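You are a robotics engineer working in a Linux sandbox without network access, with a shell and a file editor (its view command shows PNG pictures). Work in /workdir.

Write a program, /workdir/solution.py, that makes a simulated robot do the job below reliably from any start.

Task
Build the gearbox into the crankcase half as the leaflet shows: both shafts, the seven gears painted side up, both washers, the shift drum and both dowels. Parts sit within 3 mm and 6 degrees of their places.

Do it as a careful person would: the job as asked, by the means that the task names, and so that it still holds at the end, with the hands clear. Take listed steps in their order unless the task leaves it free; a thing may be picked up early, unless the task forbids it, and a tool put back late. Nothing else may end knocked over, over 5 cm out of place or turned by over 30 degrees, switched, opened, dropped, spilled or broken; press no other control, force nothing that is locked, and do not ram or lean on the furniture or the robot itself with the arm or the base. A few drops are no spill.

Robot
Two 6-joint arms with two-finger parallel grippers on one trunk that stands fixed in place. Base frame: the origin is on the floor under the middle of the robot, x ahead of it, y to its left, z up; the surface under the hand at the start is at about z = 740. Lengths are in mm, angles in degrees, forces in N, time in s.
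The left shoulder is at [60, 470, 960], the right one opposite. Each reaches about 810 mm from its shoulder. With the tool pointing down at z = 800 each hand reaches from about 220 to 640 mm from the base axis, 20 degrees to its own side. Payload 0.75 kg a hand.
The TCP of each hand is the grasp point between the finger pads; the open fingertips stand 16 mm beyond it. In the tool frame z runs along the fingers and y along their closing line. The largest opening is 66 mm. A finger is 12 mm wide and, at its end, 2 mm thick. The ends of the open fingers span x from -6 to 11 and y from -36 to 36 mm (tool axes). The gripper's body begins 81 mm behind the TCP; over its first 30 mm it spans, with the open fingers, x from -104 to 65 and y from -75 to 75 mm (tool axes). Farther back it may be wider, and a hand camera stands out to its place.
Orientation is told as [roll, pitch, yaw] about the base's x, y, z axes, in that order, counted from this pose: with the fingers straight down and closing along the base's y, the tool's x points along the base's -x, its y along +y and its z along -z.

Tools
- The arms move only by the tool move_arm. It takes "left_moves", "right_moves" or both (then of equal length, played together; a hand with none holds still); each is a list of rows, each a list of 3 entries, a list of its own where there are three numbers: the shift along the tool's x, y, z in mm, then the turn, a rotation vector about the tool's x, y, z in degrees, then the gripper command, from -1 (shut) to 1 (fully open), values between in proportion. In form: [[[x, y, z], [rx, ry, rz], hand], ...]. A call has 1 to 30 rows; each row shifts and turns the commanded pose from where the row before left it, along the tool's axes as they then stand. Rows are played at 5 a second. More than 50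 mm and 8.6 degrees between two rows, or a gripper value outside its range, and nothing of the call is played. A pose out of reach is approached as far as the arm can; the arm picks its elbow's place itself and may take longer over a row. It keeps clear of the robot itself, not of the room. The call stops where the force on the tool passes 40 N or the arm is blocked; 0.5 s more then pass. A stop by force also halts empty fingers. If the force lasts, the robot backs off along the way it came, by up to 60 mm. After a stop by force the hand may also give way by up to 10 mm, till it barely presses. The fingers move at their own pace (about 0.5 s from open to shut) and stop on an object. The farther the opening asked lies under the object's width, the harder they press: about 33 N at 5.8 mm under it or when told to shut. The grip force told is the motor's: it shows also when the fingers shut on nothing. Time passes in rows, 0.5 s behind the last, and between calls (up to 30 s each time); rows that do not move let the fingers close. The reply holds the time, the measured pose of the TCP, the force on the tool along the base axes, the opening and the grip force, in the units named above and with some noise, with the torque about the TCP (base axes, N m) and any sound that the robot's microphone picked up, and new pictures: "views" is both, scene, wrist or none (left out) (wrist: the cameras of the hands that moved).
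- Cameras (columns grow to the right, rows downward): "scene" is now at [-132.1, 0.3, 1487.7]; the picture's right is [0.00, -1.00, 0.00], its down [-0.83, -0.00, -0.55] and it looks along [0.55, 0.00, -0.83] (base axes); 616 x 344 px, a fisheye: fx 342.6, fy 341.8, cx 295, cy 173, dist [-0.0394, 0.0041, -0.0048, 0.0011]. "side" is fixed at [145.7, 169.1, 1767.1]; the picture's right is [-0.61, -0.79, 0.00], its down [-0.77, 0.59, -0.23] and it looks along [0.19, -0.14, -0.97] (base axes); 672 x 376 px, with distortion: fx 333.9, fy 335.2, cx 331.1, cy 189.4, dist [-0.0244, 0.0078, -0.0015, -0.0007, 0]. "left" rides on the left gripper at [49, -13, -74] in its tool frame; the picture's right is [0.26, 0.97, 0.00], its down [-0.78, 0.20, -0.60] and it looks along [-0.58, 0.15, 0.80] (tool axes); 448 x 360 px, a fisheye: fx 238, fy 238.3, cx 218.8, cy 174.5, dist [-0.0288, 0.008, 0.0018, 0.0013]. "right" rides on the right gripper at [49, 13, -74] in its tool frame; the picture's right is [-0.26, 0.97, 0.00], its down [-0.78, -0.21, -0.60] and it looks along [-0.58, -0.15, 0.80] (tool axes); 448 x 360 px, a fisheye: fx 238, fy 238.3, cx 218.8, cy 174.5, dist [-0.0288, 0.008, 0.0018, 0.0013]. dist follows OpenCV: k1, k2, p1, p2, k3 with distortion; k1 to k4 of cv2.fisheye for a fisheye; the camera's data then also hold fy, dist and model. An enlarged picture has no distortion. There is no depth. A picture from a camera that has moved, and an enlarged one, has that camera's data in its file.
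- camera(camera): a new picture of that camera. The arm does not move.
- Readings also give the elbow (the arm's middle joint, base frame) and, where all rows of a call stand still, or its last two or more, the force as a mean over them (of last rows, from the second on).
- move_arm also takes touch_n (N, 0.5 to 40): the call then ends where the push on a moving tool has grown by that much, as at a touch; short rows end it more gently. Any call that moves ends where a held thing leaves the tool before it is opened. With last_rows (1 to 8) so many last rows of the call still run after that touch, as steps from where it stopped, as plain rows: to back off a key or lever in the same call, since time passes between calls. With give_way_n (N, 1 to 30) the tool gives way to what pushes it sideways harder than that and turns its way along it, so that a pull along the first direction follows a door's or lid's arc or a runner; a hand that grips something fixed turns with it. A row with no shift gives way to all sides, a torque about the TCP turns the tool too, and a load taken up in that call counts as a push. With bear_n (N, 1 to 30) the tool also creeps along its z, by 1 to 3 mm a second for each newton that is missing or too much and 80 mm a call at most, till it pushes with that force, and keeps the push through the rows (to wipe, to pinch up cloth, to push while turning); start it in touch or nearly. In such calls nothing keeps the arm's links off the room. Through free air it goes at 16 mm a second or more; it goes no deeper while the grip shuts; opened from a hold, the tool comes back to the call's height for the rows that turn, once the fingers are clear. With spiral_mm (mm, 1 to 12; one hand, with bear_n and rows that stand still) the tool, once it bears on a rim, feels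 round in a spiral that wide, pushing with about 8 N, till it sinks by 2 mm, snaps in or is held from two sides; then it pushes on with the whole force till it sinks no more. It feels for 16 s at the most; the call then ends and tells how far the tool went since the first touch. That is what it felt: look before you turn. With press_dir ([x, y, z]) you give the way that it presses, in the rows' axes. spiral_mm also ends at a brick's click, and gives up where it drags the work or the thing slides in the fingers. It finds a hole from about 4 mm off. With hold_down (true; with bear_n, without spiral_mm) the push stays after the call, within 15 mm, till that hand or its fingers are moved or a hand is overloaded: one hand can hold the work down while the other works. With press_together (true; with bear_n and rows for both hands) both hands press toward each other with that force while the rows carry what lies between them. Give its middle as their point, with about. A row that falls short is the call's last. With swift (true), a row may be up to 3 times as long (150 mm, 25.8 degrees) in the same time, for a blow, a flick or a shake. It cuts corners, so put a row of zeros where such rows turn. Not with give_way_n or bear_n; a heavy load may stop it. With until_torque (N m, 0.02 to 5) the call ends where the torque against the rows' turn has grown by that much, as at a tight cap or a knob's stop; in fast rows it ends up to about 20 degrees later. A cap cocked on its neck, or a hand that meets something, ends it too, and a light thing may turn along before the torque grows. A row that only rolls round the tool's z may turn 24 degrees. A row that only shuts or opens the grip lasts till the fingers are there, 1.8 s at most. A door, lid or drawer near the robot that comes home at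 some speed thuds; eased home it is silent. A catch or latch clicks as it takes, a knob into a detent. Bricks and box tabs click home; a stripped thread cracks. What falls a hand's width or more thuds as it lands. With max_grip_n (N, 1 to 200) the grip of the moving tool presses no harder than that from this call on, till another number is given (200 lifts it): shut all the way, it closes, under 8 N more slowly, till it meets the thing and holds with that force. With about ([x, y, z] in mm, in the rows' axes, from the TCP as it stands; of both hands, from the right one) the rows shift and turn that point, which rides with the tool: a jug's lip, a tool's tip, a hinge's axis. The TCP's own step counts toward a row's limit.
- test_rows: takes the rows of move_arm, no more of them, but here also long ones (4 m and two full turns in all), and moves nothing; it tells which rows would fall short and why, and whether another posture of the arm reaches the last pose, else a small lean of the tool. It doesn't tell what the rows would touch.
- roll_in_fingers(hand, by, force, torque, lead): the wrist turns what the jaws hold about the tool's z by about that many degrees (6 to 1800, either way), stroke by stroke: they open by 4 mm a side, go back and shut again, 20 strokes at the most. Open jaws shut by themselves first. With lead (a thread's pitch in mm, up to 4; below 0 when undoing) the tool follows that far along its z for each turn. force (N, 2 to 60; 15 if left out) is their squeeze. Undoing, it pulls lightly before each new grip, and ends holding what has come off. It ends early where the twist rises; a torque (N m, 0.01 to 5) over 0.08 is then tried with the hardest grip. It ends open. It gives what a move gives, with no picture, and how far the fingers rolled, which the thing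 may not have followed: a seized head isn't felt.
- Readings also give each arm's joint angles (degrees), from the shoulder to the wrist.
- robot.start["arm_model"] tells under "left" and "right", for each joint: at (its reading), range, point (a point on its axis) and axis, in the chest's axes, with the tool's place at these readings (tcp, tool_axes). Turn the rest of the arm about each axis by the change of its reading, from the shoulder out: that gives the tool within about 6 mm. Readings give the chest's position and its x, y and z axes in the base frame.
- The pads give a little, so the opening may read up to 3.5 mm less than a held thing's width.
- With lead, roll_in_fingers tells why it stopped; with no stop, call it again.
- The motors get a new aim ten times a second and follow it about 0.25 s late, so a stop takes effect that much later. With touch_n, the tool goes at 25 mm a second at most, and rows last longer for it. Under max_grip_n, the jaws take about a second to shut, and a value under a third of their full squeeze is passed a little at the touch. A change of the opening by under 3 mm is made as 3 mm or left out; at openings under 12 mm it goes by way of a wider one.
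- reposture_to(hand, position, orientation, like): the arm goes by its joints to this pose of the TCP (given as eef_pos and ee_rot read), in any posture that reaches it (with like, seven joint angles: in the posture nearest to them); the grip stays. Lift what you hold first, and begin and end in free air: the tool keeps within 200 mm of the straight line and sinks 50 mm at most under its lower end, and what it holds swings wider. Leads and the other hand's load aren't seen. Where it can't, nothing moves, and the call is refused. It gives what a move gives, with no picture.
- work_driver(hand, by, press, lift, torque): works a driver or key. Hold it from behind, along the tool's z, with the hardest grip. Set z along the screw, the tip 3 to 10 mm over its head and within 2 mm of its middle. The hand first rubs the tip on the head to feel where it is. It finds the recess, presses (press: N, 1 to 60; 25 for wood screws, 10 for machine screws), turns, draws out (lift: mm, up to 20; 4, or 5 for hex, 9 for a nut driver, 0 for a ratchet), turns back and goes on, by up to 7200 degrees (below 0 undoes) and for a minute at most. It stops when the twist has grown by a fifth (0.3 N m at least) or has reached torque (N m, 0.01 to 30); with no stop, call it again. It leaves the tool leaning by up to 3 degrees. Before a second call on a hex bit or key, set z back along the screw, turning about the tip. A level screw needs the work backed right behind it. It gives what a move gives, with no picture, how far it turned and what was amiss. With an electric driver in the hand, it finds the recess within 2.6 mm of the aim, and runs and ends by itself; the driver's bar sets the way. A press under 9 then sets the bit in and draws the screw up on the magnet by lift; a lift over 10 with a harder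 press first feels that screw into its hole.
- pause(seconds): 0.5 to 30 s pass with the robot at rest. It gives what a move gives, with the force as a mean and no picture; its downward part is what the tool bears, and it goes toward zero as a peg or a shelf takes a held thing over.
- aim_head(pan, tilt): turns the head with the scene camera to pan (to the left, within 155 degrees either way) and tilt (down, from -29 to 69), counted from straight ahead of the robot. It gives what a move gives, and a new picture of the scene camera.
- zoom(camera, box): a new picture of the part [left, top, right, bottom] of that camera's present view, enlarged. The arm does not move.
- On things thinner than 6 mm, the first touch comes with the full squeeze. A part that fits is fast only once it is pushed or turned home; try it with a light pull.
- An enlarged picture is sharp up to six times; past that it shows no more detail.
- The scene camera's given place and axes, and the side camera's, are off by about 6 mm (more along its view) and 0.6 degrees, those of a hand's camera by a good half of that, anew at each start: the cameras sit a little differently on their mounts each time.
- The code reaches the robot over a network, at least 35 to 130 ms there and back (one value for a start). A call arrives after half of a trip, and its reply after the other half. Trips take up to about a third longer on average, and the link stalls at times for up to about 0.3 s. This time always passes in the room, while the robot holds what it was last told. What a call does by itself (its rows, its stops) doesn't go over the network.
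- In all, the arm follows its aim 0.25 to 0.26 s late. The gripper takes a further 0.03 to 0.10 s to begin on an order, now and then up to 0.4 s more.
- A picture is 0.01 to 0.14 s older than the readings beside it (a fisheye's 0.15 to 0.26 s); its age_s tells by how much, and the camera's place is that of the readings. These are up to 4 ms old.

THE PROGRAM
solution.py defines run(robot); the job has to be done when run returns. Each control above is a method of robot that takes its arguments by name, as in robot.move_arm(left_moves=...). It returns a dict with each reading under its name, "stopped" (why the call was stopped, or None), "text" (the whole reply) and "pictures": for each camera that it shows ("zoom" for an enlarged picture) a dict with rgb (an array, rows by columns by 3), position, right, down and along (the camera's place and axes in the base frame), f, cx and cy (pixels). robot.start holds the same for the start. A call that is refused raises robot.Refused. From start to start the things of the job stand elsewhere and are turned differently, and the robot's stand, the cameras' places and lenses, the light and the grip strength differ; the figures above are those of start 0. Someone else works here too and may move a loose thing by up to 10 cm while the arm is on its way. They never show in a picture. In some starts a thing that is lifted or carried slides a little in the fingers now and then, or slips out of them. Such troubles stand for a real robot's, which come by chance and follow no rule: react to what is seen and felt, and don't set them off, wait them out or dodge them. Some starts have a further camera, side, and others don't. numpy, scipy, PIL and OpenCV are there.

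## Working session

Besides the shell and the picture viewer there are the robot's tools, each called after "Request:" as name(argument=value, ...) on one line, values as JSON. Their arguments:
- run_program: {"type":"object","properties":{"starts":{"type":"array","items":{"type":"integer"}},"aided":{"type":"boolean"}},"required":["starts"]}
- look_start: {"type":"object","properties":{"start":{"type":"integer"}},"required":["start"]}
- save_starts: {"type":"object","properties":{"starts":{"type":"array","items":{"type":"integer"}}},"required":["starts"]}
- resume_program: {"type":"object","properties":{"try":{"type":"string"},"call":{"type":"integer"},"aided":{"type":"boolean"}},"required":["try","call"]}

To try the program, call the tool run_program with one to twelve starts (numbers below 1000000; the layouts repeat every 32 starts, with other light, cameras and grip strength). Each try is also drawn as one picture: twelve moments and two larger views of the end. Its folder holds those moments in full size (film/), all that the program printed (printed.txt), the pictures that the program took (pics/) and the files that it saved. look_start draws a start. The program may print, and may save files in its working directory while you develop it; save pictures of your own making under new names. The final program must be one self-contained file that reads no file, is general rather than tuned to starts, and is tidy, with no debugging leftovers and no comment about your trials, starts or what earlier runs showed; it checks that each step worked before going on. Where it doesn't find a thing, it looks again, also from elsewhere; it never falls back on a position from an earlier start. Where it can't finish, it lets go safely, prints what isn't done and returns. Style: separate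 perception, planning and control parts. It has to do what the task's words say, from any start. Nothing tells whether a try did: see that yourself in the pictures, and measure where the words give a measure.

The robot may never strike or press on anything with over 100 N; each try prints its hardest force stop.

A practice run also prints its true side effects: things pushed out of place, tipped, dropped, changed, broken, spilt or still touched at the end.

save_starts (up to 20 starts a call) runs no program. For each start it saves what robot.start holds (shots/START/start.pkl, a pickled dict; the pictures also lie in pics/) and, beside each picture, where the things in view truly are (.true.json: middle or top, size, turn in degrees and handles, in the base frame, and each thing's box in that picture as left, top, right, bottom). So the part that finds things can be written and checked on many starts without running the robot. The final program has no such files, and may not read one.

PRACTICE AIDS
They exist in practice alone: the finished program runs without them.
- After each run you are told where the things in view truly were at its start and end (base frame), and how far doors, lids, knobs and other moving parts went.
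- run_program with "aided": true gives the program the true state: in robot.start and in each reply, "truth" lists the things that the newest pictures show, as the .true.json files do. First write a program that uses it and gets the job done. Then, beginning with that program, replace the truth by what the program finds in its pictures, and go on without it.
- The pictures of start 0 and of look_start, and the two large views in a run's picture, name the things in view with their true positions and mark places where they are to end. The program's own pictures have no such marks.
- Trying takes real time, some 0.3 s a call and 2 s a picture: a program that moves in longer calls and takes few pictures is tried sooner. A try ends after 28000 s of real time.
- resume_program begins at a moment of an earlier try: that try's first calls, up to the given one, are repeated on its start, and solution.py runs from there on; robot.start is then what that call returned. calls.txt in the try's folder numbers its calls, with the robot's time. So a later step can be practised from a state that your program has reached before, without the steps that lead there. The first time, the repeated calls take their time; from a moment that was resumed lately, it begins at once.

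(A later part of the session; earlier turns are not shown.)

View /workdir/view/a.png

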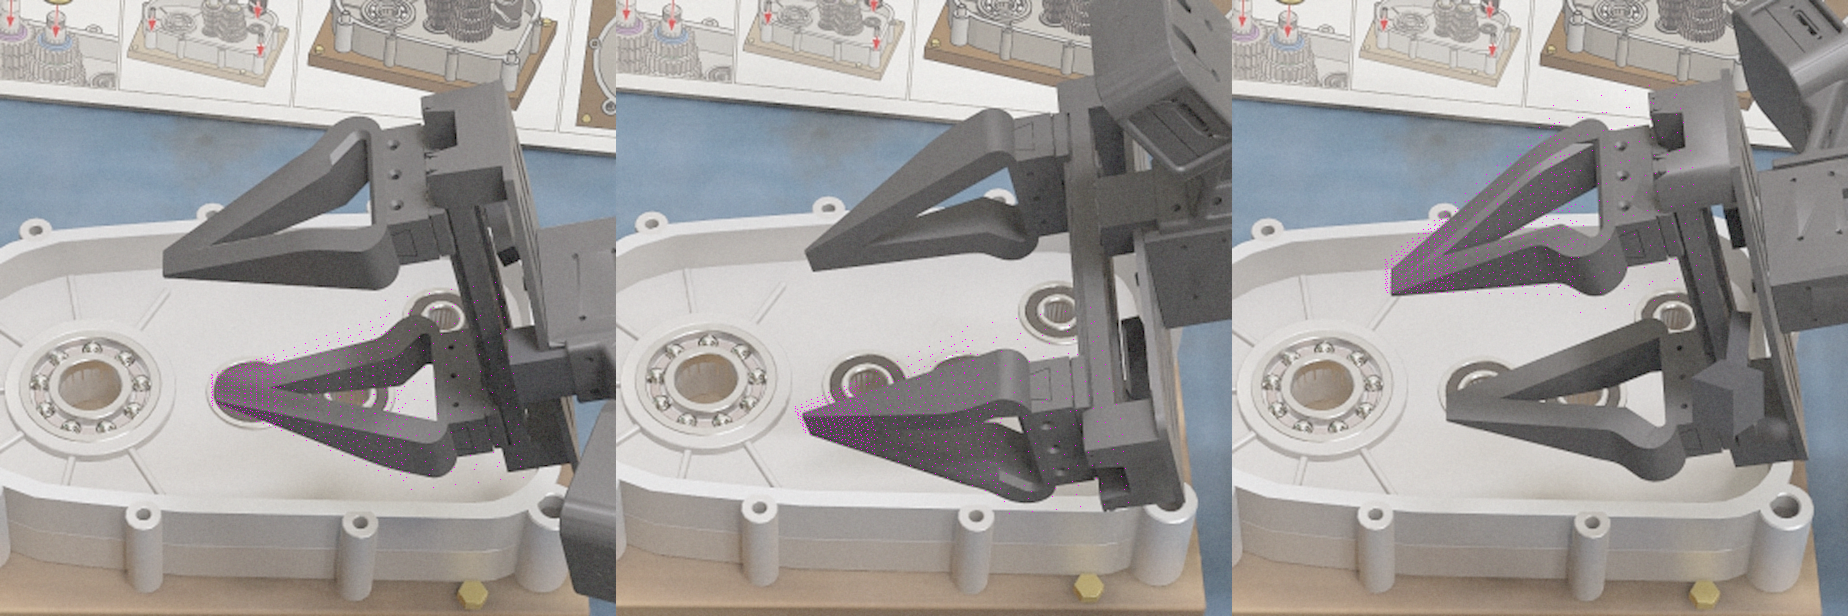

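```bash
cd /workdir && wc -l src/*.py && cat src/00_head.py src/10_geometry.py src/20_models.py
```

```text
   16 src/00_head.py
  150 src/10_geometry.py
   88 src/20_models.py
  235 src/22_parts.py
   92 src/24_bench.py
  320 src/30_perception.py
   60 src/32_partfit.py
  168 src/34_finder.py
  170 src/40_planning.py
  200 src/50_control.py
  180 src/60_job.py
 1679 total
"""Builds the gearbox into the crankcase half, in the order of the leaflet.

The file has six parts: geometry, models, perception, planning, control and the job itself.
Lengths are in mm and angles in degrees. Unless a name says otherwise, places are given in the
bench frame: its origin lies under the main shaft's bearing, z is the height above the floor,
and the countershaft's bearing lies towards -y.
"""
import math
from dataclasses import dataclass

import cv2
import numpy as np
from scipy.ndimage import gaussian_filter1d
from scipy.spatial import ConvexHull
from scipy.spatial.transform import Rotation

# ======================================================================================
# Geometry
# ======================================================================================

UP = np.array([0.0, 0.0, 1.0])
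RAD = np.pi / 180
norm = np.linalg.norm


def unit(v):
    return v / (norm(v, axis=-1, keepdims=True) + 1e-12)


def turn(vector):
    """Rotation matrix of a rotation vector in degrees."""
    return cv2.Rodrigues(np.asarray(vector, float) * RAD)[0]


def turn_vector(R):
    return Rotation.from_matrix(R).as_rotvec(degrees=True)


def about_y(angle):
    c, s = math.cos(angle * RAD), math.sin(angle * RAD)
    return np.array([[c, 0, s], [0, 1, 0], [-s, 0, c]])


def about_z(angle):
    c, s = math.cos(angle * RAD), math.sin(angle * RAD)
    return np.array([[c, -s, 0], [s, c, 0], [0, 0, 1]])


def angle_between(a, b):
    return math.atan2(norm(np.cross(a, b)), np.dot(a, b)) / RAD


def swing(a, b):
    """The smallest rotation that takes the direction a to the direction b."""
    return turn(unit(np.cross(a, b) + [1e-10, 0, 0]) * angle_between(a, b))


def circle(count):
    """Unit vectors all round the z axis."""
    a = np.arange(count) * 2 * np.pi / count
    return np.column_stack([np.cos(a), np.sin(a), np.zeros(count)])


def grid(*axes):
    return np.stack(np.meshgrid(*axes, indexing="ij"), -1).reshape(-1, len(axes)).astype(float)


class Pose:
    """A place and an orientation. Small changes are 6-vectors in mm and degrees."""

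    def __init__(self, p=(0, 0, 0), R=np.eye(3)):
        self.p, self.R = np.array(p, float), R

    def __matmul__(self, other):
        return Pose(self.p + self.R @ other.p, self.R @ other.R)

    @property
    def axis(self):
        return self.R[:, 2]

    def inverse(self):
        return Pose(-self.p @ self.R, self.R.T)

    def apply(self, points):
        return np.asarray(points, float) @ self.R.T + self.p

    def local(self, points):
        return (np.asarray(points, float) - self.p) @ self.R

    def along(self, distance):
        return self.p + self.axis * distance

    def shifted(self, shift):
        return Pose(self.p + shift, self.R)

    def raised(self, height):
        return Pose(self.p + UP * height, self.R)

    def nudged(self, change):
        return Pose(self.p + change[:3], turn(change[3:]) @ self.R)

    def change_to(self, other):
        return np.concatenate([other.p - self.p, turn_vector(other.R @ self.R.T)])

    def towards(self, other, share):
        return self.nudged(self.change_to(other) * share)


FINGERS_DOWN = np.diag([-1.0, 1.0, -1.0])
SIDES = {"left": 1, "right": -1}
SHOULDER = np.array([60.0, 470.0, 960.0])
UPPER_ARM = np.array([59.55, 0.0, 300.0])
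FOREARM = 300.0
WRIST_TO_TCP = 199.7
JOINT_LOW = np.array([-120.0, -60.0, 21.0, -150.0, 14.0, -168.0])
JOINT_HIGH = np.array([150.0, 66.0, 160.0, 150.0, 121.0, 168.0])
JOINT_STIFFNESS = np.array([43, 220, 200, 10, 37, 10]) * 1000 * RAD**2  # N mm a square degree


def shoulder(hand):
    return SHOULDER * [1, SIDES[hand], 1]


def forward(hand, q):
    """The tool's pose at these joint angles, with each joint's axis and pivot (base frame)."""
    s = SIDES[hand]
    waist = about_z(-s * q[0])
    upper = waist @ about_y(q[1])
    fore = upper @ about_y(q[2])
    rolled = fore @ about_z(-s * q[3])
    bent = rolled @ about_y(q[4])
    root = shoulder(hand)
    elbow = root + upper @ UPPER_ARM
    wrist = elbow + fore[:, 2] * FOREARM
    tool = Pose(wrist + bent[:, 2] * WRIST_TO_TCP, bent @ about_z(-s * q[5]))
    axes = [-s * UP, waist[:, 1], waist[:, 1], -s * fore[:, 2], rolled[:, 1], -s * bent[:, 2]]
    return tool, np.array(axes), np.array([root, root, elbow, elbow, wrist, wrist])


def inverse(hand, tool):
    """Joint angles (elbow up) for a tool pose in the base frame; None if it is too far."""
    s = SIDES[hand]
    x, y, z = tool.along(-WRIST_TO_TCP) - shoulder(hand)
    reach, upper = math.hypot(x, y), math.hypot(UPPER_ARM[0], UPPER_ARM[2])
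    cosine = (reach**2 + z**2 - upper**2 - FOREARM**2) / (2 * upper * FOREARM)
    if abs(cosine) > 1:
        return None
    bend = math.acos(cosine)
    rise = math.atan2(reach, z) - math.atan2(FOREARM * math.sin(bend), upper + FOREARM * cosine)
    crank, azimuth = math.atan2(UPPER_ARM[0], UPPER_ARM[2]), math.atan2(y, x)
    M = (about_z(azimuth / RAD) @ about_y((rise + bend) / RAD)).T @ tool.R
    return np.degrees([-s * azimuth, rise - crank, bend + crank, -s * math.atan2(M[1, 2], M[0, 2]),
                       math.acos(max(-1, min(1, M[2, 2]))), -s * math.atan2(M[2, 1], -M[2, 0])])


def within_limits(q, margin=0.0):
    return q is not None and bool(((q > JOINT_LOW + margin) & (q < JOINT_HIGH - margin)).all())


def tool_turn(heading, tilt):
    """Fingers down, hand camera behind them as seen along the heading, then tilted forward.

    The closing line of the fingers stays level."""
    return about_z(heading) @ about_y(-tilt) @ FINGERS_DOWN


# ======================================================================================
# Models: the crankcase, the bench round it, the parts and the gripper
# ======================================================================================

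BRIGHTER = np.ones(3) / math.sqrt(3)
ANY_CONTRAST = np.zeros(3)


class Edges:
    """Points on the edges of a thing. Towards `across` the colour changes by `contrast`.

    A contrast is a direction in red, green and blue, or a pair of them if either may show."""

    def __init__(self, points, tangents, across, contrast):
        self.points, self.tangents, self.across = points, tangents, across
        self.contrast = np.broadcast_to(contrast, (len(points), 2, 3))

    def __len__(self):
        return len(self.points)

    def __getitem__(self, keep):
        return Edges(self.points[keep], self.tangents[keep], self.across[keep], self.contrast[keep])

    def placed(self, pose):
        return Edges(pose.apply(self.points), self.tangents @ pose.R.T, self.across @ pose.R.T,
                     self.contrast)

    @staticmethod
    def join(pieces):
        return Edges(*(np.vstack([getattr(piece, name) for piece in pieces])
                       for name in ("points", "tangents", "across", "contrast")))

    @staticmethod
    def ring(centre, radius, contrast, count):
        """A level circle whose outside differs from its inside by `contrast`."""
        out = circle(count)
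        return Edges(np.array(centre) + out * radius, np.cross(UP, out), out, contrast)

    @staticmethod
    def line(start, end, across, contrast, count):
        share = (np.arange(count)[:, None] + 0.5) / count
        ones = np.ones((count, 1))
        return Edges(start + (end - start) * share, unit(end - start) * ones, across * ones, contrast)


MAT_Z, BOARD_Z, BEARING_Z, RIM_Z, RACK_Z = 740.0, 759.0, 781.7, 802.2, 760.2
MAIN_BEARING, COUNTER_BEARING, DRUM_BEARING = (0.0, 0.0), (0.0, -38.8), (38.04, -78.05)
BIG_BEARING = (0.04, 64.13)
DOWEL_BOSSES = [(-61.16, 104.1), (-68.2, -111.11)]
LUGS = [(12.02, 132.38), (66.14, 88.16), (75.22, 16.02), (80.03, -54.04), (19.96, -118.19),
        (-73.24, 41.05), (-76.18, -39.0)]
RIM_WIDTH = 6.51
RIM = np.array([
    (14.9, 124.0), (19.4, 122.5), (31.6, 117.0), (42.9, 108.1), (53.9, 93.7), (59.8, 78.8),
    (62.2, 59.6), (67.6, 7.0), (71.3, -76.3), (71.1, -85.5), (66.7, -94.5), (63.1, -99.4),
    (56.0, -106.5), (47.0, -109.1), (38.5, -109.9), (-40.9, -109.7), (-48.3, -108.9),
    (-54.1, -105.7), (-59.3, -101.6), (-63.3, -96.1), (-67.3, -89.1), (-67.4, -81.5),
    (-65.5, 25.0), (-61.8, 61.9), (-59.4, 79.7), (-53.5, 93.6), (-43.4, 107.5), (-30.9, 117.4),
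    (-17.5, 123.1), (-13.1, 124.2), (1.4, 125.9)])


def case_edges():
    """The edges of the crankcase by which a camera finds its own place."""
    pieces = []
    for centre, outer, inner in [(MAIN_BEARING, 15.43, 10.29), (COUNTER_BEARING, 15.43, 10.29),
                                 (DRUM_BEARING, 13.93, 8.71)]:
        pieces += [Edges.ring((*centre, BEARING_Z), outer, BRIGHTER, 24),
                   Edges.ring((*centre, BEARING_Z), inner, -BRIGHTER, 16)]
    pieces.append(Edges.ring((*BIG_BEARING, 784.9), 12.67, BRIGHTER, 16))
    for centres, z, outer, inner in [(LUGS, 802.04, 6.34, 2.69), (DOWEL_BOSSES, 801.7, 10.04, 5.32)]:
        for centre in centres:
            ring = Edges.ring((*centre, z), outer, -BRIGHTER, 20)
            depth = [cv2.pointPolygonTest(RIM.astype(np.float32), tuple(p[:2]), True) for p in ring.points]
            pieces += [ring[np.array(depth) < -RIM_WIDTH - 1], Edges.ring((*centre, z), inner, BRIGHTER, 10)]
    eyes = np.array(LUGS + DOWEL_BOSSES)
    corners = np.column_stack([RIM, np.full(len(RIM), RIM_Z)])
    for start, end in zip(corners, np.roll(corners, -1, 0)):
        out, count = np.cross(UP, unit(end - start)), max(1, round(norm(end - start) / 6))
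        for line in (Edges.line(start, end, out, BRIGHTER, count),
                     Edges.line(start + out * RIM_WIDTH, end + out * RIM_WIDTH, out, -BRIGHTER, count)):
            pieces.append(line[norm(line.points[:, None, :2] - eyes, axis=2).min(1) > 11])
    return Edges.join(pieces)


CASE_EDGES = case_edges()
CASE_MIDDLE = np.array([0.0, 5.0, 795.0])
```

```bash
cd /workdir && cat src/22_parts.py src/24_bench.py
```

```text
@dataclass(frozen=True)
class Colour:
    """A range of hues (degrees), of saturations (per cent) and of brightness (0 to 255)."""
    hue: tuple = (0, 360)
    saturation: tuple = (0, 100)
    brightness: tuple = (0, 1000)

    def shows(self, hsv):
        hue, saturation, brightness = np.moveaxis(hsv, -1, 0)
        return (((hue - self.hue[0]) % 360 <= self.hue[1] - self.hue[0])
                & (saturation * 100 >= self.saturation[0]) & (saturation * 100 <= self.saturation[1])
                & (brightness >= self.brightness[0]) & (brightness <= self.brightness[1]))


WHITE = Colour(saturation=(0, 18), brightness=(160, 1000))
STEEL = (Colour(saturation=(0, 10)), Colour((-20, 70), (0, 33)))
DARK_STEEL = (Colour(saturation=(0, 12), brightness=(0, 135)), Colour((-20, 70), (0, 33), (0, 135)))


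class Shape:
    """A turned part. In its own frame z runs along the axis, up from the end that goes in first.

    profile: (z, outer radius) pairs. rings: (z, radius, contrast outwards, side) of the circles
    that show on it, where side is 1 or -1 if only the half towards or away from the eye is sharp.
    flanks: (z from, z to, radius, contrast) of the stretches whose outline shows. grips: (z, width).
    marks: (z, radius) of circles on it that have one of its colours."""

    def __init__(self, profile, bore, rings, flanks, grips, marks, colours):
        self.heights, self.radii = np.array(profile, float).T
        self.bore, self.rings, self.flanks, self.grips, self.colours = bore, rings, flanks, grips, colours
        self.marks = np.vstack([circle(12) * radius + UP * z for z, radius in marks])
        self.length, self.radius = self.heights[-1], self.radii.max()
        self.middle = UP * self.length / 2
        self.skin = self.surface(1.0)
        self.hull = self.surface(4.0)

    def surface(self, spacing):
        outline = [(0, 0), *zip(self.heights, self.radii), (self.length, 0)]
        points = []
        for a, b in zip(outline, outline[1:]):
            for z, radius in np.linspace(a, b, int(math.dist(a, b) / spacing) + 2):
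                points.append(circle(int(2 * np.pi * radius / spacing) + 1) * radius + UP * z)
        return np.vstack(points)

    def contains(self, points, margin):
        z, radius = points[..., 2], np.hypot(points[..., 0], points[..., 1])
        return ((z > -margin) & (z < self.length + margin) & (radius > self.bore - margin)
                & (radius < np.interp(z, self.heights, self.radii) + margin))

    def hides(self, points, eye, margin):
        """Which points this part keeps from the eye; all in the part's own frame."""
        rays, size = unit(eye - points), math.hypot(self.radius, self.length / 2) + 2
        nearest = ((self.middle - points) * rays).sum(1)
        close = norm(points + rays * nearest[:, None] - self.middle, axis=1) < size
        steps = nearest[close, None] + np.arange(-size, size, 0.8)
        inside = self.contains(points[close, None] + rays[close, None] * steps[..., None], margin)
        close[close] = (inside & (steps > 0.5)).any(1)
        return close

    def edges(self, eye):
        """The edges that show from this place in the part's own frame."""
        towards, distance = unit(eye * [1, 1, 0] + [1e-9, 0, 0]), max(math.hypot(*eye[:2]), 1e-6)
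        pieces = []
        for z, radius, contrast, side in self.rings:
            ring = Edges.ring((0, 0, z), radius, contrast, int(24 + 1.5 * radius))
            facing = unit((eye - ring.points) * [1, 1, 0])
            pieces.append(ring[side * (ring.across * facing).sum(1) > -0.1])
        for low, high, radius, contrast in self.flanks:
            if distance > 1.5 * radius:
                for sign in (1, -1):
                    out = about_z(sign * math.acos(radius / distance) / RAD) @ towards
                    pieces.append(Edges.line(out * radius + UP * low, out * radius + UP * high, out,
                                             contrast, int((high - low) / 2) + 2))
        edges = Edges.join(pieces)
        return edges[~self.hides(edges.points, eye, -0.35)]

    def marks_seen(self, eye):
        return self.marks[~self.hides(self.marks, eye, -0.35)]

    def halo(self, edges, eye):
        """Points a little outside the outline that these edges have from this place."""
        points = edges.points + edges.across * 2.5
        return points[~self.hides(points + unit(points - eye) * 200, eye, 1.0)]


def gear(diameter, paint, colour):
    """paint is the hub's red, green and blue; the white gear's hub has no painted ring round it."""
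    teeth, paint = diameter / 2, np.array(paint, float)
    if colour is WHITE:
        rings = [(15, 8.78, BRIGHTER, 1), (15, 11.6, -BRIGHTER, 0), (12, 8.78, BRIGHTER, -1)]
    else:
        rings = [(15, 8.78, unit(paint), 1), (12, 14.6, -unit(paint - paint.mean()), 0), (12, 8.78, unit(paint), -1)]
    return Shape([(0, teeth), (11.9, teeth), (12, 11.8), (15, 11.8)], 8.78, rings, [], [(8, diameter)],
                 [(15, 10.3)], (colour,))


BRASS = np.array([(0.57, 0.42, -0.71), (0.25, 0.22, 0.12)])
BLUER_OR_BRIGHTER = unit(np.array([(-0.6, 0.1, 0.9), (1, 1, 1)]))
BLUER_OR_DARKER = unit(np.array([(-0.9, -0.2, 0.6), (-1, -0.9, -0.7)]))
GEARS = {"red": gear(56, (190, 40, 30), Colour((-15, 13), (38, 100))),
         "yellow": gear(49, (215, 185, 30), Colour((41, 70), (48, 100))),
         "green": gear(42, (35, 135, 50), Colour((95, 160), (28, 100))),
         "blue": gear(36, (45, 100, 205), Colour((205, 235), (44, 100), (110, 1000))),
         "white": gear(27, (200, 200, 200), WHITE),
         "orange": gear(34, (215, 115, 30), Colour((14, 40), (50, 100), (120, 1000))),
         "purple": gear(41, (120, 55, 160), Colour((255, 315), (25, 100)))}
MAIN_SHAFT = Shape(
    [(0, 6), (1.5, 7.5), (15.9, 7.5), (16, 10.3), (33, 10.3), (33.1, 8.5), (87, 8.5), (89, 7.5),
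     (116.5, 7.5), (118, 6)], 0,
    [(118, 5.95, ANY_CONTRAST, 1), (116.4, 7.55, ANY_CONTRAST, 0), (112, 7.6, BRIGHTER, 1),
     (100, 7.65, -BRIGHTER, 1), (32.5, 10.2, ANY_CONTRAST, 1)],
    [(36, 85, 8.45, ANY_CONTRAST), (91, 116, 7.6, ANY_CONTRAST), (2, 15, 7.5, ANY_CONTRAST)],
    [(47, 17), (62, 17), (78, 17)],
    [(118, 3), (106, 7.5), (94, 7.5)], STEEL)
COUNTERSHAFT = Shape(
    [(0, 6), (1.5, 7.5), (15.9, 7.5), (16, 12.5), (18, 12.5), (18.1, 8.5), (87, 8.5), (89, 7.5),
     (100.5, 7.5), (102, 6)], 0,
    [(102, 5.95, ANY_CONTRAST, 1), (100.4, 7.55, ANY_CONTRAST, -1), (99.5, 7.6, -BRIGHTER, 1),
     (92, 7.65, BRIGHTER, 1), (18, 12.3, ANY_CONTRAST, 0)],
    [(21, 85, 8.45, ANY_CONTRAST), (91, 99, 7.6, ANY_CONTRAST), (2, 15, 7.5, ANY_CONTRAST)],
    [(45, 17), (60, 17), (76, 17)],
    [(102, 3), (96, 7.5), (18, 10.5)], STEEL)
WASHER = Shape(
    [(0, 13.65), (2, 13.65)], 9.15,
    [(0.2, 13.65, -BRASS, 1), (1.9, 13.65, -BRASS, -1), (1.9, 9.15, BRASS, 1), (0.2, 9.15, BRASS, -1)],
    [], [(1, 27.3)], [(2, 11.4)], (Colour((36, 70), (8, 70)), Colour(saturation=(0, 25), brightness=(160, 1000))))
DOWEL = Shape(
    [(0, 4.5), (0.5, 4.95), (19.5, 4.95), (20, 4.5)], 3.95,
    [(20, 3.95, BRIGHTER, 0), (20, 4.95, BLUER_OR_DARKER, 0)], [(1, 19, 4.95, ANY_CONTRAST)], [(17, 9.9)],
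    [(20, 4.2)], STEEL)
DRUM = Shape(
    [(0, 5), (1, 6), (13.9, 6), (14, 17.5), (73, 17.5), (74, 16.8), (74.1, 9), (90.3, 9), (91, 8.3)], 0,
    [(91, 8.3, ANY_CONTRAST, 0), (73.5, 17.2, ANY_CONTRAST, 0), (14.3, 17.4, ANY_CONTRAST, 1)],
    [(16, 72, 17.5, BLUER_OR_BRIGHTER), (76, 90, 9, ANY_CONTRAST), (1, 13, 6, BLUER_OR_BRIGHTER)], [(57, 35)],
    [(20, 17.5), (36, 17.5), (52, 17.5), (68, 17.5), (74.1, 13), (84, 9), (91, 5)], DARK_STEEL)


class Part:
    """A part of the gearbox, where it belongs and where it was last seen.

    It meets its seat at the height `mouth`. Gears and washers go on the part `carrier`."""

    def __init__(self, name, shape, place, seat, mouth, carrier=None):
        self.name, self.shape, self.carrier = name, shape, carrier
        self.seat, self.mouth = Pose((*place, seat)), mouth
        self.pose = None
        self.fitted = False

    def hides(self, points, eye):
        if self.pose is None:
            return np.zeros(len(points), bool)
        return self.shape.hides(self.pose.local(points), self.pose.local(eye), 1.0)


def gearbox():
    """All parts in the order of the leaflet."""
    foot = BEARING_Z - 15.6
    main = Part("main shaft", MAIN_SHAFT, MAIN_BEARING, foot, BEARING_Z)
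    counter = Part("countershaft", COUNTERSHAFT, COUNTER_BEARING, foot, BEARING_Z)

    def threaded(name, shape, shaft, height):
        return Part(name, shape, shaft.seat.p[:2], foot + height, foot + shaft.shape.length, shaft)

    stacks = [(counter, 18, ("red", "yellow", "green", "blue")), (main, 33, ("white", "orange", "purple"))]
    return [main, counter,
            *(threaded(f"{colour} gear", GEARS[colour], shaft, lowest + 15 * k)
              for shaft, lowest, colours in stacks for k, colour in enumerate(colours)),
            threaded("countershaft's washer", WASHER, counter, 78),
            threaded("main shaft's washer", WASHER, main, 78),
            Part("left dowel", DOWEL, DOWEL_BOSSES[0], RIM_Z - 8, RIM_Z),
            Part("right dowel", DOWEL, DOWEL_BOSSES[1], RIM_Z - 8, RIM_Z),
            Part("shift drum", DRUM, DRUM_BEARING, BEARING_Z - 14, BEARING_Z)]


OPEN = 66.0
FINGERTIP = 16.3
PINCH = np.array([2.5, 0.0, 11.0])


class Block:
    """A convex piece of the gripper between two rectangles, each (z, x from, x to, y from, y to)."""

    def __init__(self, near, far, spacing):
        near, far = np.array(near, float), np.array(far, float)
        corners = [(x, y, r[0]) for r in (near, far) for x in r[1:3] for y in r[3:5]]
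        self.planes = np.unique(ConvexHull(corners).equations.round(6), axis=0)
        points, layers = [], np.linspace(near, far, int(abs(far[0] - near[0]) / spacing) + 2)
        for k, (z, *sides) in enumerate(layers):
            xs, ys = (np.linspace(a, b, int((b - a) / spacing) + 2) for a, b in (sides[:2], sides[2:]))
            layer = grid(xs, ys, [z])
            rim = np.isin(layer[:, 0], sides[:2]) | np.isin(layer[:, 1], sides[2:])
            points.append(layer[rim | (k == 0)])
        self.points = np.vstack(points)

    def hides(self, points, eye, margin):
        start = points @ self.planes[:, :3].T + self.planes[:, 3] - margin
        end = self.planes[:, :3] @ eye + self.planes[:, 3] - margin
        crossing = start / (start - end + 1e-12)
        enter = np.where(start > 0, np.where(end > 0, 2, crossing), 0).max(1)
        leave = np.where((start <= 0) & (end > 0), crossing, 1).min(1)
        return enter < leave


FINGER = [Block((FINGERTIP, -3.3, 8.3, 0, 2), (-5, -11, 12.5, 0, 11), 2.0),
          Block((-5, -11, 12.5, 0, 11), (-42, -27, 21, 0, 27), 4.0),
          Block((-44, -29, 28, 0, 30), (-81, -29, 28, 0, 32), 8.0)]
HOUSING = [Block((-81, -32, 32, -75, 75), (-115, -32, 32, -75, 75), 9.0),
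           Block((-72, 35, 65, -28, 28), (-111, 30, 65, -28, 28), 9.0),
           Block((-85, -104, -55, -25, 25), (-140, -104, -30, -25, 25), 9.0),
           Block((-115, -40, 40, -40, 40), (-230, -40, 40, -40, 40), 14.0)]
FINGER_POINTS = np.vstack([block.points for block in FINGER])
HOUSING_POINTS = np.vstack([block.points for block in HOUSING])


def gripper_points(width):
    """Points all over the gripper, in the tool's frame, at this opening."""
    finger = FINGER_POINTS + [0, width / 2, 0]
    return np.vstack([finger, finger * [1, -1, 1], HOUSING_POINTS])


@dataclass
class Fingers:
    """The fingers, as something that stands in the camera's way."""
    tool: Pose
    width: float

    def hides(self, points, eye):
        hidden = np.zeros(len(points), bool)
        for sign in (1, -1):
            local, seen_from = (self.tool.local(p) * [1, sign, 1] - [0, self.width / 2, 0] for p in (points, eye))
            for block in FINGER:
                hidden |= block.hides(local, seen_from, 0.8)
        return hidden


FURNITURE = [  # x from, x to, y from, y to, top
    (-85, 86, -128, 143, BOARD_Z),  # the board under the crankcase
    (-43, 113, -257, -161, RACK_Z),  # the shafts' rack
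    (-91, -59, -257, -161, 750.4),  # the dowels' rack
    (-158, -110, -186.6, -181, 747), (-158, -110, -236.6, -231, 747),  # the washers' rails
    (-24, 205, -900, -300, 753), (10, 195, -900, -328, 790),  # the wiring board and what is on it
    (-175, -35, -900, -352, 753),  # its leads
    (222, 420, -900, -352, 1000)]  # its card
SHAFT_HOLES = [(85.0, -188.8), (35.0, -238.8)]
MAT = (-213, 400, -760, 298)
CASE_FLOOR_Z = 781.0
LEAFLET_WIDTH, LEAFLET_DEPTH = 420.0, 195.0
LEAFLET_SLOPE = np.array([134.0, 0.0, 265.0])  # from the sheet's foot to its top
PLATFORM = (-400, 182, -720, 720, 835)  # the robot's own, in the base frame


class Relief:
    """The height of everything over the bench, on a grid."""
    STEP = 1.25
    CORNER = np.array([-480.0, -900.0])
    CELLS = (760, 1280)
    MARGINS = (0, 1.5, 3, 6, 10, 18)

    def __init__(self, heights):
        self.heights = heights
        self.grown = {0: heights}

    @classmethod
    def of_bench(cls, base):
        """The fixed things. base is the robot's base frame in the bench frame."""
        relief = cls(np.full(cls.CELLS, MAT_Z, np.float32))
        for *sides, top in FURNITURE:
            relief.fill(rectangle(*sides), top)
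        relief.fill(base.apply(rectangle(*PLATFORM[:4])), PLATFORM[4])
        rim = np.column_stack([RIM, np.zeros(len(RIM))])
        outward = np.cross(UP, unit(np.roll(rim, -1, 0) - np.roll(rim, 1, 0)))
        relief.fill(rim + outward * RIM_WIDTH, RIM_Z)
        relief.fill(rim, CASE_FLOOR_Z)
        for centres, radius, top in [(LUGS, 6.3, RIM_Z), (DOWEL_BOSSES, 10, RIM_Z), ([BIG_BEARING], 32, 785)]:
            for centre in centres:
                relief.fill(circle(24) * radius + (*centre, 0), top)
        return relief

    def fill(self, corners, top):
        cells = (corners[:, :2] - self.CORNER) / self.STEP
        cv2.fillPoly(self.heights, [np.round(cells[:, ::-1] * 16).astype(np.int32)], float(top), shift=4)
        self.grown = {0: self.heights}

    def add_leaflet(self, foot):
        for x in np.arange(-2, LEAFLET_DEPTH, 3):
            top = MAT_Z + LEAFLET_SLOPE[2] * min(1, (x + 7) / LEAFLET_SLOPE[0])
            self.fill(foot.apply(rectangle(x, x + 4, -LEAFLET_WIDTH / 2 - 3, LEAFLET_WIDTH / 2 + 3)), top)

    def cells(self, points):
        index = np.round((points[..., :2] - self.CORNER) / self.STEP).astype(int)
        return tuple(np.clip(index[..., k], 0, self.CELLS[k] - 1) for k in (0, 1))

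    def with_parts(self, parts):
        heights = self.heights.copy()
        for part in parts:
            if part.pose is not None:
                skin = part.pose.apply(part.shape.skin)
                np.maximum.at(heights, self.cells(skin), skin[:, 2])
        return Relief(heights)

    def height(self, points, margin=0):
        """The greatest height within the margin of each point; the least if the margin is below 0."""
        if margin not in self.grown:
            disc = cv2.getStructuringElement(cv2.MORPH_ELLIPSE, (2 * round(abs(margin) / self.STEP) + 1,) * 2)
            self.grown[margin] = (cv2.dilate if margin > 0 else cv2.erode)(self.heights, disc)
        return self.grown[margin][self.cells(points)]

    def clearance(self, points, wariness=1.0):
        """The widest margin that all these points keep; -1 if one of them touches.

        wariness is the share of the margin that each point has to keep downwards as well."""
        kept = -1
        for margin in self.MARGINS:
            if (points[..., 2] - wariness * margin < self.height(points, margin) - 0.3).any():
                break
            kept = margin
        return kept

    def hides(self, points, eye):
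        march = points[:, None] + unit(eye - points)[:, None] * np.arange(4.0, 100.0, 3.0)[:, None]
        return (march[..., 2] < self.height(march) - 2).any(1)


def rectangle(x_from, x_to, y_from, y_to):
    return np.array([(x_from, y_from, 0), (x_to, y_from, 0), (x_to, y_to, 0), (x_from, y_to, 0)], float)
```

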